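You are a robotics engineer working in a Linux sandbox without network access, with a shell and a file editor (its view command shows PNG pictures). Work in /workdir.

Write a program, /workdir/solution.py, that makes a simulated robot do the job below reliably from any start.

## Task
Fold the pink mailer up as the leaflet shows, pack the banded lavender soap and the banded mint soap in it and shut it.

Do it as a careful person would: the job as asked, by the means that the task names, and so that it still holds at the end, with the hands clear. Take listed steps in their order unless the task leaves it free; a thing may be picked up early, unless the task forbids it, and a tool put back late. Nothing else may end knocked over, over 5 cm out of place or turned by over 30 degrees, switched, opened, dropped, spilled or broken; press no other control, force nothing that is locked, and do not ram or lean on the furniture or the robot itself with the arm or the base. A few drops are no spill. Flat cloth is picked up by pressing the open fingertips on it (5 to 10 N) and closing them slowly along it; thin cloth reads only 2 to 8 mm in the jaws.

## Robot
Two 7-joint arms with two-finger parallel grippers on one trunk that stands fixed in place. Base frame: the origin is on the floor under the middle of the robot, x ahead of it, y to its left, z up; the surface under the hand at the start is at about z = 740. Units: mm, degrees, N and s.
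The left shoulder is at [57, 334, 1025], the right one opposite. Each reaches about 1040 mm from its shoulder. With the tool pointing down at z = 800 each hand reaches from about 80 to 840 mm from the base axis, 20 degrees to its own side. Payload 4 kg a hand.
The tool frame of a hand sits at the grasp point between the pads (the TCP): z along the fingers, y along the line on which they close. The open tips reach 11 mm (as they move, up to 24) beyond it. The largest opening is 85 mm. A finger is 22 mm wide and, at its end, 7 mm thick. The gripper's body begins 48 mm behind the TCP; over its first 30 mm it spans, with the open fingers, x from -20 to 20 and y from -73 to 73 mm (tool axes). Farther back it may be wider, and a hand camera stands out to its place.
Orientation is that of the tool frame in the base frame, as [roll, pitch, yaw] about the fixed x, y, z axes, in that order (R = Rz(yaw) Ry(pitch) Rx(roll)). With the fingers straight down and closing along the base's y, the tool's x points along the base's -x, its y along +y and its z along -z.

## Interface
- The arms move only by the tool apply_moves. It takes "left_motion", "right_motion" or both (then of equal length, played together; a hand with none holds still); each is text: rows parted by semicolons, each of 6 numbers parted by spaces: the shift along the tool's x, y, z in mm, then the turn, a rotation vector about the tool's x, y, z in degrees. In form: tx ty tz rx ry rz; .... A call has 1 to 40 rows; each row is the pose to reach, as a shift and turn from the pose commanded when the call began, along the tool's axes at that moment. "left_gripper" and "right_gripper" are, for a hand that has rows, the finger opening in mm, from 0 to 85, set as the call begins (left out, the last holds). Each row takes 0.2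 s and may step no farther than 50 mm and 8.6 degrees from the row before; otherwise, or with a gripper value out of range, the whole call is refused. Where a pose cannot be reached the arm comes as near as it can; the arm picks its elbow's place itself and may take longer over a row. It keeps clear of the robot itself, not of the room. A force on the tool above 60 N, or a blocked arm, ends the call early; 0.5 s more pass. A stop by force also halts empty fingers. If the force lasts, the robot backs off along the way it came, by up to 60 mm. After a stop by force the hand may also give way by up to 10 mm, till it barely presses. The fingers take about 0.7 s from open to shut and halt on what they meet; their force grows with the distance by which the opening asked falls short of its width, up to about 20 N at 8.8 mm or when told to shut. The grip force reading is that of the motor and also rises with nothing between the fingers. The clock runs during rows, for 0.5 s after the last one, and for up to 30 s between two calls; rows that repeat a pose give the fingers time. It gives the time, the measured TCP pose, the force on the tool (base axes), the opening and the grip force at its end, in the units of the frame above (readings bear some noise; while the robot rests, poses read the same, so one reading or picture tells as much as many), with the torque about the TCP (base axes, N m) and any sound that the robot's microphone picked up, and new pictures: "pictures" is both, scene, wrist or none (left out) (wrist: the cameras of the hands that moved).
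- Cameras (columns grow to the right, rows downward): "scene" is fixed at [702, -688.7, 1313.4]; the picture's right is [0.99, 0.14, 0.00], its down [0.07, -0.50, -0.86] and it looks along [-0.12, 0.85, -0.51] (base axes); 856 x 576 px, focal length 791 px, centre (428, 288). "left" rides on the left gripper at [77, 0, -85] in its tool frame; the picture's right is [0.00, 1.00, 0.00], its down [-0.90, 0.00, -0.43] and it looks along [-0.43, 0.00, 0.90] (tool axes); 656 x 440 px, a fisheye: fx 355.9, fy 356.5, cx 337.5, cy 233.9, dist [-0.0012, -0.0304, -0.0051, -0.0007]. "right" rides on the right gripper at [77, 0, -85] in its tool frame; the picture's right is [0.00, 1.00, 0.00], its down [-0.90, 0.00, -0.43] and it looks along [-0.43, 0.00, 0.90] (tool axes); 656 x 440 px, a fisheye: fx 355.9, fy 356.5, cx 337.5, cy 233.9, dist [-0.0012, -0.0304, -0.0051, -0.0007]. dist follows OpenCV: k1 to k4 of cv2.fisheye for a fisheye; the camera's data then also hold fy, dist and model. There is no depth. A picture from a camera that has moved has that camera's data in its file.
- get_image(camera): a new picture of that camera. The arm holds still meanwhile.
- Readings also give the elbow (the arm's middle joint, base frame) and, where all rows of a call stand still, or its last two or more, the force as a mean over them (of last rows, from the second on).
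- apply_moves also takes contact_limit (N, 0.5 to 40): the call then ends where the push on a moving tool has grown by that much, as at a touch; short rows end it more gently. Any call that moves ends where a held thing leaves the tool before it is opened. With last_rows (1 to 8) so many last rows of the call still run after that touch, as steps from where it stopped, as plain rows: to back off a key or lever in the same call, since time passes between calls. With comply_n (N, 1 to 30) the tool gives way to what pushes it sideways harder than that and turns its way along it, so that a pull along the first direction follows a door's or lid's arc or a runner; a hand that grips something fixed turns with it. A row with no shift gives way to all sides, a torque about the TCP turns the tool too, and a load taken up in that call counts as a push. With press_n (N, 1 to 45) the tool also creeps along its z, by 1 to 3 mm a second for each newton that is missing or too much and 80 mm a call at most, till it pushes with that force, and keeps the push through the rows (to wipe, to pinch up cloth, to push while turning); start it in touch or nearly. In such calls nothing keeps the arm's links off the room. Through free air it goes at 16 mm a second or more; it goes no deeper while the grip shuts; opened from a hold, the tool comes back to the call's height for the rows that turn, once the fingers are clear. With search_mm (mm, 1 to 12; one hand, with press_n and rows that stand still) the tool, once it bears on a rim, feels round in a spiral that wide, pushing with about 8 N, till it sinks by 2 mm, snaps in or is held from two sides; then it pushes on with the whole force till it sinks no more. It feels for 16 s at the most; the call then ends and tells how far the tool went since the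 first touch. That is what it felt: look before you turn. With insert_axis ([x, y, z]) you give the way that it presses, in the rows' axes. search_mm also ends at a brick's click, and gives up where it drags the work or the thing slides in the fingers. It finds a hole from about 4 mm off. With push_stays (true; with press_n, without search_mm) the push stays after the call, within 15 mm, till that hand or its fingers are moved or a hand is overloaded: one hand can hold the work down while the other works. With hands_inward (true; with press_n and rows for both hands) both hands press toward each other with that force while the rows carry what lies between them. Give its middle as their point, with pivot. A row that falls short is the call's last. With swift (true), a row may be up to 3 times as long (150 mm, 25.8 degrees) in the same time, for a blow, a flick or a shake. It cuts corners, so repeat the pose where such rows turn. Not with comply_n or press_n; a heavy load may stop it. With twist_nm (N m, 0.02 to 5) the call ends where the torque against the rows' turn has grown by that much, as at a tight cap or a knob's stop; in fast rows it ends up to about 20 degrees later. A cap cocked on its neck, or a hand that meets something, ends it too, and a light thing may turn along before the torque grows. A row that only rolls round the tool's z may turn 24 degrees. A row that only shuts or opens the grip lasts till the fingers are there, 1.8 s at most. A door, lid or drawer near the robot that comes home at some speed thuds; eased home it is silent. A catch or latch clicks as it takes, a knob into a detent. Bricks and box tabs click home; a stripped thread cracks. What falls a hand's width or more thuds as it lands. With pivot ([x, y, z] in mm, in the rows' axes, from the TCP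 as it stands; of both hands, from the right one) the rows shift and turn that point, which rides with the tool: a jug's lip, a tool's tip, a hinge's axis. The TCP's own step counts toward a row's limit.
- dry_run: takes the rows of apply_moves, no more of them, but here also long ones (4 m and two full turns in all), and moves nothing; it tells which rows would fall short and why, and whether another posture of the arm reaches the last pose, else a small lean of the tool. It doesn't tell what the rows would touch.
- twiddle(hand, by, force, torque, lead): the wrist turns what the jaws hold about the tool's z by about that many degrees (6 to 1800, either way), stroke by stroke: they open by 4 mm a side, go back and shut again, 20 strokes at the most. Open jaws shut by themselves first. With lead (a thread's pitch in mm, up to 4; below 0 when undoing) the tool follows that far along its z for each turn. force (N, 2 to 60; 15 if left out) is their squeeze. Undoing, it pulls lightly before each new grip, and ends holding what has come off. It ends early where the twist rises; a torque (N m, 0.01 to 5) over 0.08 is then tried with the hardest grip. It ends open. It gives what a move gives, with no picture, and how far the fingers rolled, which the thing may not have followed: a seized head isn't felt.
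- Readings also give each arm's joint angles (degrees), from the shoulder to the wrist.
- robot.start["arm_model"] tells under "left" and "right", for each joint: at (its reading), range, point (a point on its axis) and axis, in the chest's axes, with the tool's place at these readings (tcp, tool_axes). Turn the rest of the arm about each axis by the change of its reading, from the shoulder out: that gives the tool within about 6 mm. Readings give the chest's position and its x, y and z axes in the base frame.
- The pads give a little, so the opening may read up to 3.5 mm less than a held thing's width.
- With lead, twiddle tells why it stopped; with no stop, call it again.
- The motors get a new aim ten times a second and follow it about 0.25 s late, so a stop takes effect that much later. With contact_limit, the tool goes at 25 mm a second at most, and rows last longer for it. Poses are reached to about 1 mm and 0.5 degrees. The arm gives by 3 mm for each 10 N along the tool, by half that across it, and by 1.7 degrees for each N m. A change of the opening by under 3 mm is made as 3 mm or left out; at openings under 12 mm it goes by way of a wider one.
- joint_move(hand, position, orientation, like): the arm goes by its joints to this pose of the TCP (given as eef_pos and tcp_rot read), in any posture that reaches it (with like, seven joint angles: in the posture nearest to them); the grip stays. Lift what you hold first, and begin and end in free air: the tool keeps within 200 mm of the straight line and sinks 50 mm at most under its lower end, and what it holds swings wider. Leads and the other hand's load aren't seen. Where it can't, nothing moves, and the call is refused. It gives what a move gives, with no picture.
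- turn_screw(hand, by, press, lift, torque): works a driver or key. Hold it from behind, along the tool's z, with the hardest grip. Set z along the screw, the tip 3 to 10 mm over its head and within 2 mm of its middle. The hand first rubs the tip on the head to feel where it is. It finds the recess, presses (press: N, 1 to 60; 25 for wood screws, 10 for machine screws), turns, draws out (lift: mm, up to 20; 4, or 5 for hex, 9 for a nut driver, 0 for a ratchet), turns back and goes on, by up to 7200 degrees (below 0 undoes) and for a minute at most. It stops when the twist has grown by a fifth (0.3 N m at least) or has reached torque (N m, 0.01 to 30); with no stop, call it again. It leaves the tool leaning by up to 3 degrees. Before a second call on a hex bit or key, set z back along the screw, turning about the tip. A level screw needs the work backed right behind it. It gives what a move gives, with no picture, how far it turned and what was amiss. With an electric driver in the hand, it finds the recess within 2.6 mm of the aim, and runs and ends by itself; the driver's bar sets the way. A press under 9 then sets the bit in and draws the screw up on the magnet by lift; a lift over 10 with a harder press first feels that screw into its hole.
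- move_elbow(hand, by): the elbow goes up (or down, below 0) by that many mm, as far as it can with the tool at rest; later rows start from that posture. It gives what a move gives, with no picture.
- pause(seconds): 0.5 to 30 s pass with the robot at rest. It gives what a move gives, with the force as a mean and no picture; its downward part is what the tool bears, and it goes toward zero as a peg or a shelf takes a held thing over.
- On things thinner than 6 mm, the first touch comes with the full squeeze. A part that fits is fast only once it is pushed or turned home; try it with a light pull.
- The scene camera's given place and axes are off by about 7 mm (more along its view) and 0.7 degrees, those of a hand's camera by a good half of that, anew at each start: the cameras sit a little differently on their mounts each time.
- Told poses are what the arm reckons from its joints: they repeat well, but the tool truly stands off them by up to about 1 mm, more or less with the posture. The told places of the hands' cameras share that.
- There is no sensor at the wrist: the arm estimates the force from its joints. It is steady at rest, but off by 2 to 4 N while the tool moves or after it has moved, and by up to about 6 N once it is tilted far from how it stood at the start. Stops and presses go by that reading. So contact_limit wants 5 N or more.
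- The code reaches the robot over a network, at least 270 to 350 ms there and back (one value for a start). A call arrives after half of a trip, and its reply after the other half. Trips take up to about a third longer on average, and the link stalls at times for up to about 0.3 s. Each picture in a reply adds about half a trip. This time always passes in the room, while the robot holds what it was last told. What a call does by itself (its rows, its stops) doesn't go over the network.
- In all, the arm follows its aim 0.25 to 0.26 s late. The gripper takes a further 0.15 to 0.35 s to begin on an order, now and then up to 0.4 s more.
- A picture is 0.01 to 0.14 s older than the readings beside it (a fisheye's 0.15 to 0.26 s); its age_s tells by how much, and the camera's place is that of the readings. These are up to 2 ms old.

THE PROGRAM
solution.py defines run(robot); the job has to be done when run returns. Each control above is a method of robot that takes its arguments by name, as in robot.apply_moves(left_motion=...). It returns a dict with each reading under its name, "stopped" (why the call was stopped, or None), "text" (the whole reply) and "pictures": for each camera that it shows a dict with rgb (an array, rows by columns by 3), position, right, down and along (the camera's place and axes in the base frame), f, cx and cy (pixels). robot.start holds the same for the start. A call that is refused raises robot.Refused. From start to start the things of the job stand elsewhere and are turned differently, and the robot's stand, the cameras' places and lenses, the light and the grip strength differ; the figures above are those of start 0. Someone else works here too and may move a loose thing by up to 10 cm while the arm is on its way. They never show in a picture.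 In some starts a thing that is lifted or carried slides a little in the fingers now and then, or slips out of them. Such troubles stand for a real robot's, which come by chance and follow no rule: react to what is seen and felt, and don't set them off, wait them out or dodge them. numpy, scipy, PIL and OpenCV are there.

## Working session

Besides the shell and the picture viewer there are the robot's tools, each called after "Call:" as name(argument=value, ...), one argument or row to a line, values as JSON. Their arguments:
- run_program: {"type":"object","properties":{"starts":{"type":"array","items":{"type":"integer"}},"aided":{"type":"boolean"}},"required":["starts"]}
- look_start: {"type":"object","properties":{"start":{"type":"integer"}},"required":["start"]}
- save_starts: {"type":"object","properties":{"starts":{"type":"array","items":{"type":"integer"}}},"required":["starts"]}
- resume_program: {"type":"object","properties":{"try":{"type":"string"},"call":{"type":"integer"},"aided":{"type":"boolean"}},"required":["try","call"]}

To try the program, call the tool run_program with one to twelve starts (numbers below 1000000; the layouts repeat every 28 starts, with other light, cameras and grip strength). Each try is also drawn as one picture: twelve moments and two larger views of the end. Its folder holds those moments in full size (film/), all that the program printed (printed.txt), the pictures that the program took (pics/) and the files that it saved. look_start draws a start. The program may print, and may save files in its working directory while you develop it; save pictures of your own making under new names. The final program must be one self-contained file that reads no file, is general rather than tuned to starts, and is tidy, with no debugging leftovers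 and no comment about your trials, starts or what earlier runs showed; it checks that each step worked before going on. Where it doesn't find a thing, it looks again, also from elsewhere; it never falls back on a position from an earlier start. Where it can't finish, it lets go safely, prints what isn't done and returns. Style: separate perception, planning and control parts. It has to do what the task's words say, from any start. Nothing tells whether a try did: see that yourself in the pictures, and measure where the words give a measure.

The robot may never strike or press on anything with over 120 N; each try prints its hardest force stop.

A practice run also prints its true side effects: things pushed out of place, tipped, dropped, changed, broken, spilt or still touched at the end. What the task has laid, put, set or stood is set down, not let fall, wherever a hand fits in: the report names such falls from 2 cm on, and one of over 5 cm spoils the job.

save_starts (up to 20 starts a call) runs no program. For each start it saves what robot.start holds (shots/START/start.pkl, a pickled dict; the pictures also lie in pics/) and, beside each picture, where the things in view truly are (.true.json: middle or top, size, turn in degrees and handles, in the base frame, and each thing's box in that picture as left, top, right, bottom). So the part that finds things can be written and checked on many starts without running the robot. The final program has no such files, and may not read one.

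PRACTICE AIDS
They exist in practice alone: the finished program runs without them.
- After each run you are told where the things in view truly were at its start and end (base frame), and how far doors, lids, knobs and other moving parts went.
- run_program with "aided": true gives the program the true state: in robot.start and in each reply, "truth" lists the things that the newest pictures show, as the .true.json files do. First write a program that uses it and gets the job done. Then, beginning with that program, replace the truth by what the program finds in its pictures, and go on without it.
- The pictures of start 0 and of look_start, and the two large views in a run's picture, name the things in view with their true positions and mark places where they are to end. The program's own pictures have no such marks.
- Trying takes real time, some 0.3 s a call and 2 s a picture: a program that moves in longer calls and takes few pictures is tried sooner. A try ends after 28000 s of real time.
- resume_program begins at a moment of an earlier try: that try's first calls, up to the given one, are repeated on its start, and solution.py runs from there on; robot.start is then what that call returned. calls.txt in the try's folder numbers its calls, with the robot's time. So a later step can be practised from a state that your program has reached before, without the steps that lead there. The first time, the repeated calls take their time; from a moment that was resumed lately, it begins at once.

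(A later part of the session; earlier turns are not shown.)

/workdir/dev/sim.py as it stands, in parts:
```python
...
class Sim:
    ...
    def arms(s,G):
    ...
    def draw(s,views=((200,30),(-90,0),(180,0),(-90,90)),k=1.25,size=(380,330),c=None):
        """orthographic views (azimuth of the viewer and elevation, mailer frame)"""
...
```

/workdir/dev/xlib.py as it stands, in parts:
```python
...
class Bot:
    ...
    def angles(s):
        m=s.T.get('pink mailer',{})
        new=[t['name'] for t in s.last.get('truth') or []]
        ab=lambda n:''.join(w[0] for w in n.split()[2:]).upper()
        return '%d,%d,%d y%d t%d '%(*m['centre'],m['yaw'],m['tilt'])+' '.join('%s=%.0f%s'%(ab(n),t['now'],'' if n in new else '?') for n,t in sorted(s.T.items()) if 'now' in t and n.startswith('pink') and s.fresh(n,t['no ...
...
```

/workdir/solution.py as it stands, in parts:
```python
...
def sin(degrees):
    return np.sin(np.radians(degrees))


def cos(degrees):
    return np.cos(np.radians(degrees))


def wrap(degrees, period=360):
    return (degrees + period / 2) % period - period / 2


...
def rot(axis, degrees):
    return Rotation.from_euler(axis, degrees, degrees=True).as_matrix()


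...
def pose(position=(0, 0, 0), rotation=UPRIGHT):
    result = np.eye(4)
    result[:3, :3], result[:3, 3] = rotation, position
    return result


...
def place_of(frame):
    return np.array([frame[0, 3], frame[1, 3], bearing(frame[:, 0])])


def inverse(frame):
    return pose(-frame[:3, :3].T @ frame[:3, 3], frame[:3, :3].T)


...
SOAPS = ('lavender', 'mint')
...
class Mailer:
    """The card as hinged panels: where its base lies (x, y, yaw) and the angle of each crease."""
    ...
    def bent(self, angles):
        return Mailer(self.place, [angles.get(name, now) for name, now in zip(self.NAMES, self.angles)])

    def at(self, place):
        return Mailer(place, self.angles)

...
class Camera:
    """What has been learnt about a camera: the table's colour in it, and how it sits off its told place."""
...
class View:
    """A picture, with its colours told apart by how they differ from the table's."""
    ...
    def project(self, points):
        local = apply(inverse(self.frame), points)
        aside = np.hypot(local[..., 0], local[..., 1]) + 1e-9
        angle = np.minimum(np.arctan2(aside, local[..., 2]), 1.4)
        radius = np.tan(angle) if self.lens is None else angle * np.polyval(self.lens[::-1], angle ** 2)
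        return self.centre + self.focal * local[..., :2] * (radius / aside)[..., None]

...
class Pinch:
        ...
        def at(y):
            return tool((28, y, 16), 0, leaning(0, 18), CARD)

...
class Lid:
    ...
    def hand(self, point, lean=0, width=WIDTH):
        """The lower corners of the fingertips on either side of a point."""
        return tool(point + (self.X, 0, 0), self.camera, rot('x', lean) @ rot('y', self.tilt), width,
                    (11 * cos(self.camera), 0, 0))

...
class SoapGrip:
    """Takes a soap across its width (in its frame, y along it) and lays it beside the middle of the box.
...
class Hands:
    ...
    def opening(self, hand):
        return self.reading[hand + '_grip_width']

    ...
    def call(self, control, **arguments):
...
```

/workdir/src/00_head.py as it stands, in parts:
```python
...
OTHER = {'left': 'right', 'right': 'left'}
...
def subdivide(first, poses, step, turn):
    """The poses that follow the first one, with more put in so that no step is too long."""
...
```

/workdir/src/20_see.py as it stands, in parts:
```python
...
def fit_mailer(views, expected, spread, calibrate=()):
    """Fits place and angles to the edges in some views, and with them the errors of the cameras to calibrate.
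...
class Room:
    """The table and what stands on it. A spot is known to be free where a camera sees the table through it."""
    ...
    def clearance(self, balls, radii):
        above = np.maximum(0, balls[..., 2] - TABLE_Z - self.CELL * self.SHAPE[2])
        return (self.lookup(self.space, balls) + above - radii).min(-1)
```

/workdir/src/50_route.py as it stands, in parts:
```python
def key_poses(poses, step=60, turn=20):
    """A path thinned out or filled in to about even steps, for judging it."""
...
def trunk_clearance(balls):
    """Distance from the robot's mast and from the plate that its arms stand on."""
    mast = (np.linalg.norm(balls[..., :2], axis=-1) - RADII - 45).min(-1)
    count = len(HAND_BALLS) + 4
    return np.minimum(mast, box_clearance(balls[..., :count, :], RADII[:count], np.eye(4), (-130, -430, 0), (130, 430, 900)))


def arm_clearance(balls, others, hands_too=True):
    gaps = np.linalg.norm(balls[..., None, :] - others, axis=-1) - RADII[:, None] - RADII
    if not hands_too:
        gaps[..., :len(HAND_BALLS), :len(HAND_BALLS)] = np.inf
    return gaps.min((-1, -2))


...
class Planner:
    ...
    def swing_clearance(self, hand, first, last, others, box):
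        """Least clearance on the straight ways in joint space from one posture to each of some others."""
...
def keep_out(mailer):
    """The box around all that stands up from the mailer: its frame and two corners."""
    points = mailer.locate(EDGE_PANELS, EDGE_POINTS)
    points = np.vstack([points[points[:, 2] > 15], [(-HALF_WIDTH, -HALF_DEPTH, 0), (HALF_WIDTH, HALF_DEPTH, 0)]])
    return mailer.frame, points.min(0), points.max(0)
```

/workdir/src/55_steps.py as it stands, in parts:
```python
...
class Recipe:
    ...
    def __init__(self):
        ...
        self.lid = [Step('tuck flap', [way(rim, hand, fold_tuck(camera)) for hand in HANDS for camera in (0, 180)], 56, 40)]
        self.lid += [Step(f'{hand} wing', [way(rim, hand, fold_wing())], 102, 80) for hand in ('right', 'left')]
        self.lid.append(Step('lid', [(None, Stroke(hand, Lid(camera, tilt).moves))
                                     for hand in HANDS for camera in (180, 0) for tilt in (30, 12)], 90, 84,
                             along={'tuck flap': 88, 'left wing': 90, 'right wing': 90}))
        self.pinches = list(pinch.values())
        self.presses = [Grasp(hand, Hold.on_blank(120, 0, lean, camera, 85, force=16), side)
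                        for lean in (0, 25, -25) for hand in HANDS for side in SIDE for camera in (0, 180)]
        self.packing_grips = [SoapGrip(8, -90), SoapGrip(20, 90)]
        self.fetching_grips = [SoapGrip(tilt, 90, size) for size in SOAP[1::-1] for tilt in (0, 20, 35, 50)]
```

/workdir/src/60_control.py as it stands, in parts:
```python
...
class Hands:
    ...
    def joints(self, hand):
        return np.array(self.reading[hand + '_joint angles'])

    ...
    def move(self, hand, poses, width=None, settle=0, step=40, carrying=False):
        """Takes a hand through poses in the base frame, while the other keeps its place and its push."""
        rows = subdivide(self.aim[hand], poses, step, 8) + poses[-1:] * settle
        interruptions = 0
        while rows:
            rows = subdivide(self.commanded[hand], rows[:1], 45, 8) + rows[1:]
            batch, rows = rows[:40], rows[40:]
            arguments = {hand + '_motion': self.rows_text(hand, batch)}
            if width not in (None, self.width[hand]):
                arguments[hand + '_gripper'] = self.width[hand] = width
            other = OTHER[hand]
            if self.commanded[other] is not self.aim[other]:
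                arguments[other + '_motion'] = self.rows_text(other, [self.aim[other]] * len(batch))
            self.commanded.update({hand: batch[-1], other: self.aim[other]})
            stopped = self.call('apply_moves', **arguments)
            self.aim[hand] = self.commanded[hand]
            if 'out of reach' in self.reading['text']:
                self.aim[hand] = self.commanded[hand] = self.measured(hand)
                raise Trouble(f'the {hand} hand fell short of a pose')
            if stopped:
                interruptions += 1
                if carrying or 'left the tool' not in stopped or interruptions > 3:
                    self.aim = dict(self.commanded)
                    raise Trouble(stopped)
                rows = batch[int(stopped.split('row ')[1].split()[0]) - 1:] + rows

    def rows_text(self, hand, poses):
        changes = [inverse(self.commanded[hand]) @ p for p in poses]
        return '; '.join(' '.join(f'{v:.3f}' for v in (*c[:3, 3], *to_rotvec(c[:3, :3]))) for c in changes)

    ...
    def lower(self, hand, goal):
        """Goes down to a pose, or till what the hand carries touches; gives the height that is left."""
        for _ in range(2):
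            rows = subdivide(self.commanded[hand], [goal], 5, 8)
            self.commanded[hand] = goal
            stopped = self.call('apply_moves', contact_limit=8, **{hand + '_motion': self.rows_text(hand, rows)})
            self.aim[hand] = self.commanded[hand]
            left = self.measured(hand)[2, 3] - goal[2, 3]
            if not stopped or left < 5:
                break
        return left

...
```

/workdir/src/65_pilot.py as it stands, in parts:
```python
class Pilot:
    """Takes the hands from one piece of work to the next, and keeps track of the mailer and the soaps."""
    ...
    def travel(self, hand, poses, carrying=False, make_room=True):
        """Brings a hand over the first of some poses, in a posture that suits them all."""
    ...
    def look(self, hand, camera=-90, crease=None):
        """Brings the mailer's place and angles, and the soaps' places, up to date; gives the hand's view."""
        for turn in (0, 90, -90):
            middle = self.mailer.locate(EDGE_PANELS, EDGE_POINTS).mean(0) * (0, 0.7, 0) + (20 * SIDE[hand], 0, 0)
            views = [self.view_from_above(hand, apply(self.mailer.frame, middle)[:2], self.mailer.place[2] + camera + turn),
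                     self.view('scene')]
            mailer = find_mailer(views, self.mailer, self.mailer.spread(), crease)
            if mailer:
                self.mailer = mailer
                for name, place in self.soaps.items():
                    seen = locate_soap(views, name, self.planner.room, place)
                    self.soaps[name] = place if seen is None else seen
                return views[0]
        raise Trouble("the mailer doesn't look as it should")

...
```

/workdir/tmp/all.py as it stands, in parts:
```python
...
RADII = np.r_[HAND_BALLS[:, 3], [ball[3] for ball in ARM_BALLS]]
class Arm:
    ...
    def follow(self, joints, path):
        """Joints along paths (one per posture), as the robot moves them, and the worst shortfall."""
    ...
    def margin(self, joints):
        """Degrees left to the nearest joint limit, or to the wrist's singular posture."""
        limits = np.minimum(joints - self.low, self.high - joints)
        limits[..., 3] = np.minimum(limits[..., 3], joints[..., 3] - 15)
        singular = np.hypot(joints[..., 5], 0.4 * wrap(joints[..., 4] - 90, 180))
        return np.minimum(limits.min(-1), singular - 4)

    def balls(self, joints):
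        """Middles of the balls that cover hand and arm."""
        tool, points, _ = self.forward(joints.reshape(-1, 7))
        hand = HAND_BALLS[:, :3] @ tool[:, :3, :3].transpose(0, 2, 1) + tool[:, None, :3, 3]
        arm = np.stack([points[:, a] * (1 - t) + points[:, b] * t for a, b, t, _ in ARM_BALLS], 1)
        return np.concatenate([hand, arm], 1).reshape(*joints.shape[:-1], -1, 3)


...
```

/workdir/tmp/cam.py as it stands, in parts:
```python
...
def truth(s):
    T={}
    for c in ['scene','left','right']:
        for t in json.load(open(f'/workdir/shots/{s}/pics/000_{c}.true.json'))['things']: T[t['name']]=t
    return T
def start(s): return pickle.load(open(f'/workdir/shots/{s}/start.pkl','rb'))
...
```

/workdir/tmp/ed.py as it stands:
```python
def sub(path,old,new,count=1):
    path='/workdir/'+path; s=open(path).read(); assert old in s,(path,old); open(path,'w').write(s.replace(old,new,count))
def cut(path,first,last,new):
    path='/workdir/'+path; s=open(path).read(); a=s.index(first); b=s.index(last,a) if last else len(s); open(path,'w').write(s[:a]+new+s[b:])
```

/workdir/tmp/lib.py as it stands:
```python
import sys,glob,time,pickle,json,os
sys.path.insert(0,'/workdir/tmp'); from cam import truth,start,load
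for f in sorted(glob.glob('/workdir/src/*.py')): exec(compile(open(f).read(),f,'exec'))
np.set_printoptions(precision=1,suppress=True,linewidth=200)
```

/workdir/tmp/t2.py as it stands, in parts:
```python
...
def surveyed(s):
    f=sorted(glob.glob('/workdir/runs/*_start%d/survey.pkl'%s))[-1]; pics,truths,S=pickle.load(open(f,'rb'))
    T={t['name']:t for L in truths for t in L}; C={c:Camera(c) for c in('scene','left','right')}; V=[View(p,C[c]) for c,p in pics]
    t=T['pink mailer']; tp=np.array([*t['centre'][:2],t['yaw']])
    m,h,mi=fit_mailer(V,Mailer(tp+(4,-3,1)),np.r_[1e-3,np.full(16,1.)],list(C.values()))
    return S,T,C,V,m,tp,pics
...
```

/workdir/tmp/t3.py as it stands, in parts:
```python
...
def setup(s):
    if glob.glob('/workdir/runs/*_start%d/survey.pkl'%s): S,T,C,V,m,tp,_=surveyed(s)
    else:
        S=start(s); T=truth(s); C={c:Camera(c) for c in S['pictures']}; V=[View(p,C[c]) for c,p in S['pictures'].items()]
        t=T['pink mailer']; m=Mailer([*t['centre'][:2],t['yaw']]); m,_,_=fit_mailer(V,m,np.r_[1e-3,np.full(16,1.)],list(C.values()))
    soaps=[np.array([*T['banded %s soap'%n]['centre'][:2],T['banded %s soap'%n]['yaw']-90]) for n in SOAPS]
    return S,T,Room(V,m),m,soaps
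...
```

```bash
cd /workdir && grep -n "heard" runs/031_start22/solution.py | head; cat > dev/log.py <<'E'

# ---- development wrapper
import time, pickle, traceback
np.set_printoptions(precision=1, suppress=True, linewidth=200)
SHORT = lambda n: ''.join(w[0] for w in n.split()).upper()

class DevJob(Job):
    VERBOSE = False
    def __init__(self, robot):
        super().__init__(robot)
        self.truth, self.line, self.t0, self.n = {}, [], time.time(), 0
        hands = self.hands; call, picture = hands.call, hands.picture
        def note(o):
            self.n += 1
            for t in o.get('truth') or []: self.truth[t['name']] = t
        def call2(control, **kw):
            try: return call(control, **kw)
            finally:
                note(hands.reading)
                if hands.reading['stopped']: self.say('STOP[%d] %s' % (self.n, hands.reading['stopped'][:70]))
                if hands.reading.get('heard'): self.say('heard:' + hands.reading['heard'])
        def picture2(camera):
            o = robot.get_image(camera=camera); note(o); self.pics.append((camera, o['pictures'][camera], o.get('truth'))); return o['pictures'][camera]
        hands.call, hands.picture, self.pics = call2, picture2, []
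        route = self.planner.route
        def route2(hand, *a):
            r = route(hand, *a)
            if r.score < 10 or self.VERBOSE: self.say('rt%s%.0f' % (hand[0], r.score))
            return r
        self.planner.route = route2
    def say(self, text): self.line.append(text)
    def flush(self):
        if self.line: print(' '.join(self.line), flush=True); self.line = []
    def true_mailer(self):
        t = self.truth.get('pink mailer')
        if t is None: return None
        return Mailer((*t['centre'][:2], t['yaw']), [self.truth.get('pink mailer ' + n.replace('wing', 'lid wing'), {}).get('now', 0) for n in Mailer.NAMES])
    def errors(self):
        t = self.true_mailer()
        if t is None: return ''
        d = place_of(inverse(t.frame) @ self.mailer.frame)
        return 'e(%.1f %.1f %.1f)' % tuple(d) + ''.join(' %s%.0f/%.0f' % (SHORT(n), a, b) for n, a, b in zip(Mailer.NAMES, self.mailer.angles, t.angles) if abs(a - b) > 5)
    def look(self, hand, camera=-90, crease=None):
        try: view = super().look(hand, camera, crease)
        finally: self.say('L%d%s' % (self.n, hand[0]) + (' %s=%.0f' % (SHORT(crease), self.mailer[crease]) if crease else '') + ' ' + self.errors())
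        return view
    def survey(self):
        super().survey(); self.say('%s %s' % (self.mailer.place, self.errors()))
        for n, p in self.soaps.items():
            t = self.truth.get('banded %s soap' % n)
            self.say('%s %s' % (n[0], p.round()) + (' e%s' % np.r_[p[:2] - t['centre'][:2], wrap(p[2] + 90 - t['yaw'], 180)] if t else ''))
    def slide(self, grasp, poses, goal):
        self.say('slide%s %s>%s' % (grasp.hand[0], self.mailer.place.round(), goal.round())); super().slide(grasp, poses, goal)
    def pick_up(self, name, grips, halves=()):
        pick = super().pick_up(name, grips, halves)
        self.say('pick %s %s t%d s%d sc%.0f w%.0f' % (name[0], pick.hand[0], pick.grip.tilt, pick.grip.size, pick.score, self.hands.opening(pick.hand))); return pick
    def perform(self, stroke, frame, then=()):
        self.say(('G' if isinstance(stroke, Grasp) else 'S') + '%d%s' % (self.n, stroke.hand[0])); super().perform(stroke, frame, then)
    def persist(self, name, task):
        def task2(again):
            self.say('[%d %.0fs] %s:' % (self.n, self.hands.reading['time_s'], name.replace('folding the ', '')))
            try: task(again=again)
            finally: self.flush()
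        return super().persist(name, task2)

def run(robot):
    job = DevJob(robot)
    try: job.run()
    except Exception: job.flush(); print(traceback.format_exc()[-1200:])
    t = job.true_mailer()
    if t is not None: print(' '.join('%s%.0f' % (SHORT(n), a) for n, a in zip(Mailer.NAMES[1:], t.angles[1:])))
    print('calls', job.n, 'sim %.0f real %.0f' % (job.hands.reading['time_s'], time.time() - job.t0))
    if not getattr(robot, 'offline', False):
        pickle.dump(([(c, {k: v for k, v in p.items() if k != 'rgb'}, t) for c, p, t in job.pics], {k: c.__dict__ for k, c in job.cameras.items()}), open('log.pkl', 'wb'))
E
cat > dev/whole.py <<'E'
"""Runs the whole job on the replica, with drawn pictures. usage: whole.py [-k] start..."""
import os; os.environ['OMP_NUM_THREADS']=os.environ['OPENBLAS_NUM_THREADS']='1'
exec(open('/workdir/tmp/t3.py').read().split("if __name__")[0])
exec(compile(open('/workdir/dev/log.py').read(),'log.py','exec'))
sys.path.insert(0,'/workdir/dev'); import sim, mujoco
MOUNT=pose((77,0,-85),np.array([[0,1,0],[-.9035,0,-.4286],[-.4286,0,.9035]]).T)
class Whole(sim.Sim):
    offline=True
    def __init__(s,S,*a,**k): s.S=S; super().__init__(*a,**k)
    def hull(s,g):
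        m,d=s.m,s.d; z=m.geom_size[g]; t=m.geom_type[g]
        if t==7: i=m.geom_dataid[g]; V=m.mesh_vert[m.mesh_vertadr[i]:][:m.mesh_vertnum[i]]
        elif t==6: V=np.array([(x,y,w) for x in(-1,1) for y in(-1,1) for w in(-1,1)])*z
        else: V=np.array([(z[0]*np.cos(p),z[0]*np.sin(p),w*z[1]) for p in np.arange(12)*np.pi/6 for w in(-1,1)])
        return (V@d.geom_xmat[g].reshape(3,3).T+d.geom_xpos[g])*1000
    def get_image(s,camera):
        o=super().get_image(camera); p=dict(s.S['pictures'][camera])
        if camera!='scene':
            F=pose(o[camera+'_eef_pos'],rot('xyz',o[camera+'_tcp_rot']))@MOUNT; p.update(position=F[:3,3],right=F[:3,0],down=F[:3,1],along=F[:3,2])
        im=np.full(p['rgb'].shape,150,np.uint8); im[...,0]=143; im[...,2]=146; p['rgb']=im; C=Camera(camera); C.cast=np.zeros(2); v=View(p,C); items=[]
        for g in range(1,s.m.ngeom):
            n=s.m.geom(g).name
            if n.startswith(camera) and 'pad' not in n and 'link' not in n: continue
            V=s.hull(g); V=np.vstack([V,(V[:,None]+V[None]).reshape(-1,3)/2]) if len(V)<20 else V
            col=(235,140,170) if n[0]=='c' else (150,120,230) if 'lav' in n else (120,200,170) if 'mint' in n else (12,12,12)
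            items.append((-1e9 if n=='c:' else -np.linalg.norm(V.mean(0)-p['position']),col,v.project(V)))
        for _,col,px in sorted(items,key=lambda t:t[0]): cv2.fillConvexPoly(im,cv2.convexHull(np.round(np.clip(px,-3000,3000)*8).astype(np.int32)),col,cv2.LINE_AA,3)
        o['pictures']={camera:p}; s.last=getattr(s,'last',[])[-5:]+[im]; return o
    def apply_moves(s,contact_limit=None,**kw): return super().apply_moves(**kw)
def whole(st,job_class=None,quiet=True):
    S,T,R,m,soaps=setup(st); t=T['pink mailer']
    robot=Whole(S,*t['centre'][:2],t['yaw'],st,[('banded %s soap'%n,np.r_[p[:2],749.5],p[2]+90) for n,p in zip(SOAPS,soaps)])
    if quiet: robot.warn=lambda *a:None
    def survey(self):
        self.mailer=Mailer((*t['centre'][:2],t['yaw'])); self.planner.room=R; self.soaps=dict(zip(SOAPS,soaps))
        for c in self.cameras.values(): c.cast=np.zeros(2)
    Pilot.survey=survey
    print('==== start',st); run(robot); return robot
if __name__=='__main__':
    for st in [a for a in sys.argv[1:] if a[0]!='-']:
        robot=whole(int(st),quiet='-w' not in sys.argv)
        cv2.imwrite('/workdir/tmp/a.png',np.vstack([np.hstack([cv2.resize(i[...,::-1],(380,255)) for i in robot.last[-4:]]),robot.draw()]))
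E
ls shots | tr '\n' ' '; time python dev/whole.py 22
```

```text
702:        self.heard = ''
722:        self.heard += self.reading.get('heard') or ''
795:            if s.h.reading.get('heard'): print('  heard',s.h.reading['heard'])
0 1 10 100 101 102 103 104 105 106 107 108 109 11 110 111 112 113 114 115 116 117 118 119 12 13 14 15 16 17 18 19 2 20 21 22 23 24 25 26 27 3 4 5 6 7 8 9 Traceback (most recent call last):
  File "/workdir/dev/whole.py", line 3, in <module>
    exec(open('/workdir/tmp/t3.py').read().split("if __name__")[0])
    ~~~~^^^^^^^^^^^^^^^^^^^^^^^^^^^^^^^^^^^^^^^^^^^^^^^^^^^^^^^^^^^
  File "<string>", line 1
    exec(open('/workdir/tmp/t2.py').read().split("
                                                 ^
SyntaxError: unterminated string literal (detected at line 1)

real	0m0.023s
user	0m0.015s
sys	0m0.008s
```

```bash
cd /workdir && cat > tmp/env.py <<'E'
import os; os.environ['OMP_NUM_THREADS']=os.environ['OPENBLAS_NUM_THREADS']='1'
exec(open('/workdir/tmp/t2.py').read().split("if __name__")[0])
def setup(s):
    if glob.glob('/workdir/runs/*_start%d/survey.pkl'%s): S,T,C,V,m,tp,_=surveyed(s)
    else:
        S=start(s); T=truth(s); C={c:Camera(c) for c in S['pictures']}; V=[View(p,C[c]) for c,p in S['pictures'].items()]
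        t=T['pink mailer']; m=Mailer([*t['centre'][:2],t['yaw']]); m,_,_=fit_mailer(V,m,np.r_[1e-3,np.full(16,1.)],list(C.values()))
    soaps=[np.array([*T['banded %s soap'%n]['centre'][:2],T['banded %s soap'%n]['yaw']-90]) for n in SOAPS]
    return S,T,Room(V,m),m,soaps
E
sed -i "s#^exec(open('/workdir/tmp/t3.py').*#exec(open('/workdir/tmp/env.py').read())#" dev/whole.py; time python dev/whole.py 22
```

```text
==== start 22
[0 0s] finding the things: [391.  85. -86.]  l [ 627.  276. -164.] m [ 683. -276.  -71.]
[0 0s] front wall: G0l L6r e(1.0 -0.7 0.1) S6r rtr7 L15r FW=38 e(1.2 -0.3 0.1)
[15 15s] front wall: G16l L23r e(1.1 -0.2 0.1) S23r L32r FW=78 e(1.5 -1.1 0.2)
[32 32s] back wall: G33r rtr-6 L43l e(0.7 -1.0 0.0) S43l rtl3 L54l BW=26 e(0.8 -0.7 0.1)
[54 55s] back wall: G55r L62l e(0.6 -0.5 0.0) S62l L72l BW=78 e(0.2 -1.3 -0.1)
[72 89s] right back ear: G73l rtl5 rtl5 L84r e(1.5 -1.5 0.1) S84r rtr3 rtr8 L95r RBE=79 e(1.7 -1.5 0.2)
[95 116s] right front ear: S95r rtr-2 L106r RFE=79 e(1.6 -0.7 -0.1)
[106 134s] left back ear: G108r rtr-13 L119l e(2.3 -1.1 0.2) slider [387.  82. -86.]>[ 480.  240. -100.] L124l e(1.6 -0.7 0.1) RBE77/83 S124l L135l LBE=66 e(1.7 -0.6 0.1) LBE66/85 RBE77/83
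[135 167s] left front ear: S135l L146l LFE=67 e(1.5 -0.2 -0.1) LFE67/83 LBE66/85 RBE77/83
[146 185s] back wall: S146l L156l BW=79 e(1.3 -0.4 0.1) LFE67/83 LBE66/85 RBE76/83
[156 192s] left outer wall: S156l L177l LOW=87 e(0.8 -1.1 0.3) RBE75/83
[177 224s] right outer wall: G179l L189r e(1.3 -3.2 0.7) RBE75/83 S189r L210r ROW=88 e(2.4 -1.4 0.5) LWT95/85 RWT96/85
[210 263s] packing the lavender soap: rtl4 rtl7 pick l l t20 s50 sc12 w50
Trouble in packing the lavender soap: the soap met something on its way down
Trouble in packing the lavender soap: the soap met something on its way down
Trouble in packing the lavender soap: the soap met something on its way down
Trouble in packing the lavender soap: the soap met something on its way down
[240 308s] taking the hands away:
Trouble in taking the hands away: the soap met something on its way down
Trouble in taking the hands away: the soap met something on its way down
Trouble in taking the hands away: the soap met something on its way down
Trouble in taking the hands away: the soap met something on its way down
Not done: packing the lavender soap, packing the mint soap, folding the tuck flap, folding the right wing, folding the left wing, folding the lid
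FW91 BW88 L0 TF-0 LOW89 LWT85 LIW90 LFE90 LBE90 LW-0 ROW89 RWT85 RIW90 RFE90 RBE90 RW-0
calls 260 sim 341 real 71
real	1m13.213s
user	1m12.937s
sys	0m0.208s
```

```bash
cd /workdir && python - <<'E'
exec(open('tmp/ed.py').read())
cut('src/60_control.py',"            rows = subdivide(self.commanded[hand], [goal], 5, 8)","            self.aim[hand] = self.commanded[hand]\n            left",
"""            rows = self.rows_text(hand, subdivide(self.commanded[hand], [goal], 5, 8))
            self.commanded[hand] = goal
            stopped = self.call('apply_moves', contact_limit=8, **{hand + '_motion': rows})
""")
sub('dev/log.py',"""            if r.score < 10 or self.VERBOSE: self.say('rt%s%.0f' % (hand[0], r.score))""","""            if r.score < 8 or self.VERBOSE: self.say('rt%s%.0f(%s)' % (hand[0], r.score, self.why(hand, r, *a)))""")
sub('dev/log.py',"    def say(self, text)","""    def why(self, hand, r, joints, now, poses, other_joints, other_holds, mailer):
        P = self.planner; arm = P.arms[hand]; others = P.arms[OTHER[hand]].balls(other_joints)
        drop, q = r.swings[-1]; course, short = arm.follow(q[None], key_poses([drop] + poses)[None]); balls = arm.balls(course)
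        risen, sh = arm.follow(joints[None], key_poses([now, r.rise])[None]); legs = [risen[0, -1]] + [q for _, q in r.swings]
        sw = min(P.swing_clearance(hand, a, b[None], others, keep_out(mailer))[0] for a, b in zip(legs, legs[1:]))
        v = dict(j=arm.margin(course).min(), t=trunk_clearance(balls).min() / 2, r=P.room.clearance(balls, RADII).min() / 2 + 5, a=arm_clearance(balls, others, not other_holds).min() / 2 + 5, sw=sw - 15, sh=15 - 3 * short[0], up=15 - 3 * sh[0])
        return ' '.join('%s%.0f' % (k, x + 15 * (k == 'sw')) for k, x in v.items() if x < 12) + ' x%d' % len(r.swings) * (len(r.swings) > 1)
    def say(self, text)""")
E
time python dev/whole.py -w 22
```

```text
==== start 22
[0 0s] finding the things: [391.  85. -86.]  l [ 627.  276. -164.] m [ 683. -276.  -71.]
[0 0s] front wall: G0l L6r e(1.0 -0.7 0.1) S6r rtr7(t9) L15r FW=38 e(1.2 -0.3 0.1)
[15 15s] front wall: G16l L23r e(1.1 -0.2 0.1) S23r L32r FW=78 e(1.5 -1.1 0.2)
    ! [36] right j6=110
[32 32s] back wall: G33r rtr-6(a-1) L43l e(0.7 -1.0 0.0) S43l rtl3(sw20) L54l BW=26 e(0.8 -0.7 0.1)
[54 55s] back wall: G55r L62l e(0.6 -0.5 0.0) S62l L72l BW=78 e(0.2 -1.3 -0.1)
    ! [85] right j6=128
    ! [90] right j4=137
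    ! [91] right sing=10
[72 89s] right back ear: G73l rtl5(j10) rtl5(j10) L84r e(1.5 -1.5 0.1) S84r rtr3(j8) L95r RBE=79 e(1.7 -1.5 0.2)
    ! [98] right j4=137
    ! [99] right j4=138
[95 116s] right front ear: S95r rtr-2(j7 sw26) L106r RFE=79 e(1.6 -0.7 -0.1)
[106 134s] left back ear: G108r rtr-13(a-11) L119l e(2.3 -1.1 0.2) slider [387.  82. -86.]>[ 480.  240. -100.] L124l e(1.6 -0.7 0.1) RBE77/83 S124l L135l LBE=66 e(1.7 -0.6 0.1) LBE66/85 RBE77/83
[135 167s] left front ear: S135l L146l LFE=67 e(1.5 -0.2 -0.1) LFE67/83 LBE66/85 RBE77/83
    ! [150] c:left lid wing|left:link-1 1.2N
    ! [151] c:left lid wing|left:link-1 1.6N
[146 185s] back wall: S146l L156l BW=79 e(1.3 -0.4 0.1) LFE67/83 LBE66/85 RBE76/83
[156 192s] left outer wall: S156l L177l LOW=87 e(0.8 -1.1 0.3) RBE75/83
    ! [199] c:lid|right:camera 0.9N; c:right lid wing|right:camera 0.5N
    ! [200] c:lid|right:camera 0.7N; c:right lid wing|right:camera 0.6N
    ! [201] c:lid|right:camera 0.3N; c:right lid wing|right:camera 1.5N
[177 224s] right outer wall: G179l L189r e(1.3 -3.2 0.7) RBE75/83 S189r L210r ROW=88 e(2.4 -1.4 0.5) LWT95/85 RWT96/85
    ! [223] c:tuck flap|left:camera 8.5N
    ! [224] c:tuck flap|left:camera 11.3N; c:lid|left:camera 0.6N
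    ! [225] c:lid|left:camera 0.4N
    ! [226] c:lid|left:camera 0.3N
[210 263s] packing the lavender soap: rtl4(j8 a10) rtl7(j11) pick l l t20 s50 sc12 w50 L231l e(3.0 -1.3 0.3) TF6/17 LOW84/89 LWT96/85 RWT99/85
[231 286s] packing the mint soap: pick m r t8 s50 sc14 w50 rtr-88(j9 a-21 sw-32) L250r e(2.7 -1.2 0.9) TF9/17 LOW84/89 LWT97/85 RWT98/85
    ! [264] c:left lid wing|left:knuckles 2.8N; c:tuck flap|left:plug 7.9N; c:right lid wing|right:knuckles 1.5N; c:right lid wing|right:link1 1.1N
    ! [265] c:right lid wing|right:knuckles 1.0N; c:right lid wing|right:link1 1.1N; c:left lid wing|left:knuckles 2.0N
    ! [266] c:right lid wing|right:knuckles 3.4N; c:right lid wing|right:link1 1.1N; c:left lid wing|left:knuckles 2.0N
[250 304s] tuck flap: G250l L258r e(2.6 -1.4 0.8) TF11/17 LWT98/85 RWT100/85 RIW85/90 S258r L273r TF=49 e(2.9 -1.6 0.3) LOW83/89 LWT99/85 RWT102/85 RIW83/90
[273 331s] right wing: S273r L284r RW=80 e(2.6 -1.4 0.5) LOW84/89 LWT100/85 RWT103/85 RIW81/90 RW80/101
    ! [300] c:left lid wing|left:link-1 0.7N
[284 349s] left wing: G286r L296l e(0.7 -1.5 0.3) LWT101/85 RWT106/85 RIW83/90 RW93/101 S296l L307l LW=102 e(-0.7 -1.6 0.3) L5/0 LWT104/85 RWT108/85 RIW84/89 RW92/101
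    ! [316] right j5=-176
    ! [317] right j5=-176
    ! [318] right j5=-176
    ! [319] right j5=-175
    ! [320] right j5=-175; right j7=-169
    ! [321] right j7=-169; right j5=-168
    ! [322] right j5=-168
    ! [323] right j5=-168
    ! [324] right j5=-170
[307 376s] lid: rtr-17(j6 a2 sw13) L315r e(2.0 -1.4 0.5) L5/0 LWT104/85 LW93/101 RWT106/85 RIW79/89 RW93/101 S315r rtr-3(j-1) L328r L=49 e(2.9 -1.6 0.2) FW86/92 TF88/57 LOW74/89 LWT104/85 LW91/101 RWT107/85 RIW77/89 RBE85/90 RW90/100
Trouble in folding the lid: it stands at 49 degrees
    ! [337] right j5=-177
    ! [338] right j5=-177
    ! [339] right j5=-177
    ! [340] right j5=-176
    ! [341] right j5=-176
    ! [342] right j5=-170
    ! [343] right j5=-170
    ! [344] right j5=-170
    ! [345] right j5=-172
[328 403s] lid: rtl1(j11 a11 sw24) L332l L=55 e(3.6 -2.5 -0.3) FW80/92 L55/47 TF64/57 LOW83/89 LWT106/85 LW91/101 RWT109/85 RIW78/89 RBE84/90 RW91/100 rtr-7(a7 sw20) L336r e(2.4 -2.2 -0.2) FW80/92 LOW83/89 LWT106/85 LW92/101 RWT109/85 RIW75/89 RBE84/90 RW91/100 S336r rtr-3(j-2) L349r L=51 e(2.4 -3.1 0.3) FW79/92 TF88/57 LOW79/89 LWT105/85 LW91/101 RWT111/85 RIW74/90 RBE84/90 RW90/100
Trouble in folding the lid: it stands at 51 degrees
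    ! [361] right j5=-177
    ! [362] right j5=-177
    ! [363] right j5=-177
    ! [364] right j5=-176
    ! [365] right j5=-176
    ! [366] right j5=-170
    ! [367] right j5=-170
    ! [368] right j5=-170
    ! [369] right j5=-172
[349 427s] lid: rtl0(j4 a7) L353l L=53 e(3.3 -1.6 -0.2) FW78/92 L53/47 TF63/57 LOW83/89 LWT107/85 LW91/101 RWT112/85 RIW74/90 RBE78/90 RW91/100 rtr-8(a7 sw19) L357r e(-1.8 -3.4 0.3) FW79/92 L53/47 LWT107/85 LW92/101 RWT115/85 RIW74/90 RFE82/90 RBE79/90 RW91/100 L360r e(-2.3 -3.3 0.2) FW79/92 BW84/90 L54/47 LWT107/85 LW93/101 RWT116/85 RIW72/90 RFE82/90 RBE79/90 RW91/100 S360r rtr-3(j-2) L373r L=54 e(-4.7 -3.1 0.1) FW79/92 L54/47 TF68/57 LWT107/85 LW91/101 ROW82/89 RWT119/85 RIW72/90 RFE79/90 RBE76/90 RW90/100
Trouble in folding the lid: it stands at 54 degrees
    ! [385] right j5=-177
    ! [386] right j5=-177
    ! [387] right j5=-177
    ! [388] right j5=-176
    ! [389] right j5=-176
    ! [390] right j5=-170
    ! [391] right j5=-170
    ! [392] right j5=-170
    ! [393] right j5=-172
[373 450s] lid: rtl0(j4 a8) L377l L=52 e(2.1 -1.8 -0.1) FW78/92 L52/47 LWT109/85 LW92/101 RWT117/85 RIW70/90 RFE76/90 RBE73/90 RW90/100 rtr-5(a9 sw20) L381r e(-2.3 -3.3 0.2) FW79/92 L54/47 LWT109/85 LW93/101 ROW83/89 RWT119/85 RIW70/90 RFE82/90 RBE78/90 RW90/100 L384r e(-2.5 -3.3 0.2) FW79/92 BW84/90 L54/47 LWT110/85 LW94/101 ROW84/89 RWT120/85 RIW69/90 RFE82/90 RBE78/90 RW90/100 S384r rtr-3(j-2) L397r L=54 e(-4.9 -3.0 0.1) FW79/92 L54/47 TF68/57 LWT110/85 LW91/101 ROW82/89 RWT122/85 RIW69/90 RFE79/90 RBE76/90 RW90/100
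Trouble in folding the lid: it stands at 54 degrees
[397 474s] taking the hands away:
Not done: folding the lid
FW92 BW90 L47 TF57 LOW89 LWT85 LIW90 LFE90 LBE90 LW101 ROW89 RWT85 RIW90 RFE90 RBE90 RW100
calls 398 sim 474 real 111
real	1m52.991s
user	1m52.733s
sys	0m0.244s
```

```bash
cd /workdir && python - <<'E'
exec(open('tmp/ed.py').read())
sub('src/55_steps.py',"SoapGrip(20, 90)]","SoapGrip(29, 90)]")
sub('src/65_pilot.py',"""                self.mailer = mailer
                for name, place in self.soaps""","""                self.mailer = self.mailer.at(mailer.place).bent({crease: mailer[crease]} if crease else {})
                for name, place in self.soaps""")
sub('dev/log.py',"""            if r.score < 8 or self.VERBOSE: self.say('rt%s%.0f(%s)' % (hand[0], r.score, self.why(hand, r, *a)))
            return r
""","""            self.last_route[hand] = 'rt%s%.0f(%s)' % (hand[0], r.score, self.why(hand, r, *a)) if r.score < 6 or self.VERBOSE else None
            return r
        self.last_route = {}
""")
sub('dev/log.py',"    def say(self, text)","""    def travel(self, hand, *a, **k):
        try: super().travel(hand, *a, **k)
        finally:
            if self.last_route.get(hand): self.say(self.last_route[hand])
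    def say(self, text)""")
sub('dev/log.py',"if abs(a - b) > 5)","if abs(a - b) > 7)")
E
cat > mk <<'E'
#!/bin/bash
cd /workdir; cat src/*.py dev/log.py > solution.py
E
chmod +x mk; ./mk
```

```text
(no output)
```

Call:
run_program(
  starts=[22,0],
  aided=true,
)

```text
start 22: the program ran to its end; ended at 337 s after 142 calls; force stops 0; side effects: none; picture: runs/038_start22/film.png
truly, at the start (base frame, mm): pink mailer middle [391.0, 85.0, 741.0], turned -86.0 degrees; banded lavender soap middle [627.0, 276.0, 749.0], turned -74.0 degrees; pink mailer inside top [395.0, 85.0, 743.0], turned -86.0 degrees; banded mint soap middle [683.0, -276.0, 749.0], turned 19.0 degrees; clamp bar middle [357.0, -620.0, 747.0], turned -89.0 degrees; clamp bar middle [292.0, -620.0, 747.0], turned -91.0 degrees; pink mailer left back ear middle [468.0, 200.0, 741.0], turned to 0.0 degrees (shut 90.0, open 0.0); pink mailer left inner wall middle [376.0, 276.0, 741.0], turned to 0.0 degrees (shut 90.0, open 0.0); pink mailer left wall top middle [379.0, 241.0, 741.0], turned to 0.0 degrees (shut 90.0, open 0.0); pink mailer left outer wall middle [382.0, 205.0, 741.0], turned to -0.0 degrees (shut 90.0, open 0.0); pink mailer left lid wing middle [554.0, 199.0, 741.0], turned to 0.0 degrees (shut 90.0, open 0.0); long mould wall middle [485.0, -445.0, 761.0], turned 180.0 degrees; mould base middle [500.0, -620.0, 783.0], turned -90.0 degrees; short mould wall middle [365.0, -337.0, 761.0], turned 180.0 degrees; pink mailer back wall middle [478.0, 92.0, 741.0], turned to -0.0 degrees (shut 90.0, open 0.0); long mould wall middle [485.0, -393.0, 761.0], turned 180.0 degrees
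truly, at the end (base frame, mm): pink mailer middle [398.0, 86.0, 742.0], turned -89.0 degrees; banded lavender soap middle [627.0, 276.0, 749.0], turned -74.0 degrees; pink mailer inside top [402.0, 86.0, 743.0], turned -89.0 degrees; banded mint soap middle [683.0, -276.0, 749.0], turned 19.0 degrees; long mould wall middle [485.0, -393.0, 761.0], turned 180.0 degrees; short mould wall middle [365.0, -337.0, 761.0], turned 180.0 degrees; long mould wall middle [485.0, -445.0, 761.0], turned 180.0 degrees; short mould wall middle [540.0, -337.0, 761.0], turned 180.0 degrees; pink mailer left inner wall middle [394.0, 278.0, 742.0], turned to -0.0 degrees (shut 90.0, open 0.0); mould base middle [500.0, -620.0, 783.0], turned -90.0 degrees; clamp bar middle [357.0, -620.0, 747.0], turned -89.0 degrees
truly, parts that move: pink mailer left back ear turns from 90 (shut) to 0 (open) degrees: 0 at the start, 0 to 0 on the way, 0 at the end; pink mailer left inner wall turns from 90 (shut) to 0 (open) degrees: 0 at the start, 0 to 0 on the way, -0 at the end; pink mailer left wall top turns from 90 (shut) to 0 (open) degrees: 0 at the start, 0 to 0 on the way, -0 at the end; pink mailer left outer wall turns from 90 (shut) to 0 (open) degrees: -0 at the start, -0 to 0.6 on the way, 0 at the end; pink mailer left lid wing turns from 90 (shut) to 0 (open) degrees: 0 at the start, 0 to 0 on the way, -0 at the end; pink mailer back wall turns from 90 (shut) to 0 (open) degrees: -0 at the start, -0 to 0.8 on the way, 0 at the end; pink mailer left front ear turns from 90 (shut) to 0 (open) degrees: -0 at the start, -22.6 to -0 on the way, -7.9 at the end; pink mailer lid turns from 90 (shut) to 0 (open) degrees: -0 at the start, -0 to 0.8 on the way, 0.2 at the end
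[0 0s] finding the things: [391.1  85.2 -85.2] e(-0.2 0.2 0.8) l [625. 278.  15.] e[-2.4  2.4 -0.9] m [ 686. -277. -252.] e[ 3.  -1.  -0.8]
[18 65s] front wall: G18l L24r e(0.7 -1.3 0.8) S24r L33r FW=38 e(-0.4 -0.2 0.5)
[33 108s] front wall: G34l L41r e(0.5 -1.0 0.5) S41r L50r FW=81 e(1.0 -1.0 0.6) LFE-0/-8 RFE-0/-8
[50 143s] back wall: G51r L61l e(-0.7 0.1 0.6) LFE-0/-8 RFE-0/-8 S61l L72l BW=0 e(-0.7 0.0 0.5) LFE-0/-8 RFE-0/-8
Trouble in folding the back wall: it stands at 0 degrees
[73 207s] back wall: L76l BW=0 e(-0.6 -0.2 0.5) LFE-0/-8 RFE-0/-8 G76r L83l e(-0.7 0.0 0.5) LFE-0/-8 RFE-0/-8 S83l L94l BW=1 e(-0.2 -0.5 0.4) LFE-0/-8 RFE-0/-8
Trouble in folding the back wall: it stands at 1 degrees
[95 247s] back wall: L98l BW=1 e(-0.9 0.0 0.4) LFE-0/-8 RFE-0/-8 G98r L105l e(0.1 0.3 0.4) LFE-0/-8 RFE-0/-8 S105l L116l BW=0 e(-0.3 0.3 0.5) LFE-0/-8 RFE-0/-8
Trouble in folding the back wall: it stands at 0 degrees
[117 285s] back wall: L120l BW=0 e(-0.3 -0.0 0.5) LFE-0/-8 RFE-0/-8 G120r L127l e(-0.5 0.0 0.5) LFE-0/-8 RFE-0/-8 S127l L138l BW=0 e(-0.8 0.3 0.6) LFE-0/-8 RFE-0/-8
Trouble in folding the back wall: it stands at 0 degrees
[138 320s] taking the hands away:
Not done: folding the back wall, folding the right back ear, folding the right front ear, folding the left back ear, folding the left front ear, folding the left outer wall, folding the right outer wall, packing the lavender soap, packing the mint soap, folding the tuck flap, folding the right wing, folding the left wing, folding the lid
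FW81 BW0 L0 TF0 LOW0 LWT-0 LIW-0 LFE-8 LBE0 LW-0 ROW0 RWT-0 RIW-0 RFE-8 RBE0 RW0
calls 142 sim 337 real 369

start 0: the program ran to its end; ended at 535 s after 198 calls; force stops 0; side effects: none; picture: runs/038_start0/film.png
truly, at the start (base frame, mm): pink mailer middle [562.0, -2.0, 741.0], turned -56.0 degrees; banded lavender soap middle [449.0, 228.0, 749.0], turned 43.0 degrees; pink mailer inside top [565.0, 0.0, 743.0], turned -56.0 degrees; banded mint soap middle [881.0, -4.0, 749.0], turned -21.0 degrees; pink mailer left inner wall middle [455.0, 158.0, 741.0], turned to 0.0 degrees (shut 90.0, open 0.0); pink mailer right front ear middle [551.0, -140.0, 741.0], turned to -0.0 degrees (shut 90.0, open 0.0); pink mailer left wall top middle [475.0, 128.0, 741.0], turned to 0.0 degrees (shut 90.0, open 0.0); pink mailer left back ear middle [572.0, 136.0, 741.0], turned to 0.0 degrees (shut 90.0, open 0.0); pink mailer left outer wall middle [495.0, 99.0, 741.0], turned to -0.0 degrees (shut 90.0, open 0.0); pink mailer front wall middle [490.0, -50.0, 741.0], turned to 0.0 degrees (shut 90.0, open 0.0); pink mailer right outer wall middle [629.0, -103.0, 741.0], turned to -0.0 degrees (shut 90.0, open 0.0); pink mailer right wall top middle [649.0, -133.0, 741.0], turned to 0.0 degrees (shut 90.0, open 0.0); pink mailer right inner wall middle [668.0, -162.0, 741.0], turned to 0.0 degrees (shut 90.0, open 0.0); pink mailer left lid wing middle [648.0, 177.0, 741.0], turned to 0.0 degrees (shut 90.0, open 0.0); pink mailer left front ear middle [431.0, 41.0, 741.0], turned to -0.0 degrees (shut 90.0, open 0.0); leaflet middle [788.0, 326.0, 873.0], turned -44.0 degrees
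truly, at the end (base frame, mm): pink mailer middle [523.0, -30.0, 742.0], turned -98.0 degrees; banded lavender soap middle [449.0, 229.0, 749.0], turned 43.0 degrees; pink mailer inside top [527.0, -30.0, 743.0], turned -98.0 degrees; banded mint soap middle [881.0, -4.0, 749.0], turned -21.0 degrees
truly, parts that move: pink mailer left inner wall turns from 90 (shut) to 0 (open) degrees: 0 at the start, 0 to 0 on the way, -0 at the end; pink mailer right front ear turns from 90 (shut) to 0 (open) degrees: -0 at the start, -16.6 to -0 on the way, -3.9 at the end; pink mailer left wall top turns from 90 (shut) to 0 (open) degrees: 0 at the start, 0 to 0 on the way, -0 at the end; pink mailer left back ear turns from 90 (shut) to 0 (open) degrees: 0 at the start, 0 to 0.2 on the way, 0.2 at the end; pink mailer left outer wall turns from 90 (shut) to 0 (open) degrees: -0 at the start, -0 to 0.2 on the way, 0.1 at the end; pink mailer front wall turns from 90 (shut) to 0 (open) degrees: 0 at the start, 0 to 142.6 on the way, 81.3 at the end; pink mailer right outer wall turns from 90 (shut) to 0 (open) degrees: -0 at the start, -0 to 0.4 on the way, 0.1 at the end; pink mailer right wall top turns from 90 (shut) to 0 (open) degrees: 0 at the start, 0 to 0 on the way, -0 at the end
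[0 0s] finding the things: [561.6  -1.9 -56. ] e(-0.3 -0.3 0.0) l [447. 228. -46.] e[-2.3 -0.2  0.7] m [877.  -1.  69.] e[-3.5  2.9  0.4]
[18 62s] front wall: G18r L24l e(-0.9 0.5 0.0) S24l L33l FW=37 e(-0.4 0.2 0.3)
[33 99s] front wall: G34r L41l e(-1.1 0.2 0.4) S41l L50l FW=81 e(-0.7 0.3 -0.1)
[50 129s] back wall: G51l L62r e(0.6 0.4 0.3) FW81/90 slidel [568.   2. -57.]>[ 520.  -30. -100.] L67r e(-0.2 0.4 0.3) FW81/90 G69l L76r e(0.3 0.1 0.1) S76r L87r BW=0 e(0.6 0.1 0.0)
Trouble in folding the back wall: it stands at 0 degrees
[88 230s] back wall: L94l BW=-0 e(-0.5 -0.3 0.2) G94l L103r e(0.1 0.2 0.2) FW81/90 slidel [522. -30. -98.]>[ 520.  -30. -100.] L108r e(0.7 -0.1 0.3) FW81/90 G110l L117r e(0.9 0.2 0.3) S117r L128r BW=0 e(-0.2 0.1 -0.1)
Trouble in folding the back wall: it stands at 0 degrees
[129 337s] back wall: L135l BW=-0 e(0.1 0.0 0.0) G135l L142r e(0.7 -0.3 -0.1) S142r L153r BW=0 e(0.2 -0.1 0.5)
Trouble in folding the back wall: it stands at 0 degrees
[154 415s] back wall: L160l BW=-0 e(-0.1 -0.2 0.6) G160l L169r e(0.4 0.4 0.6) FW81/90 slidel [524. -30. -96.]>[ 520.  -30. -100.] L174r e(0.2 0.2 0.7) FW81/90 G176l L183r e(0.3 0.3 0.5) S183r L194r BW=1 e(0.7 -0.1 0.2)
Trouble in folding the back wall: it stands at 1 degrees
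[194 519s] taking the hands away:
Not done: folding the back wall, folding the right back ear, folding the right front ear, folding the left back ear, folding the left front ear, folding the left outer wall, folding the right outer wall, packing the lavender soap, packing the mint soap, folding the tuck flap, folding the right wing, folding the left wing, folding the lid
FW81 BW0 L0 TF0 LOW0 LWT-0 LIW-0 LFE-4 LBE0 LW0 ROW0 RWT-0 RIW-0 RFE-4 RBE0 RW0
calls 198 sim 535 real 574
```

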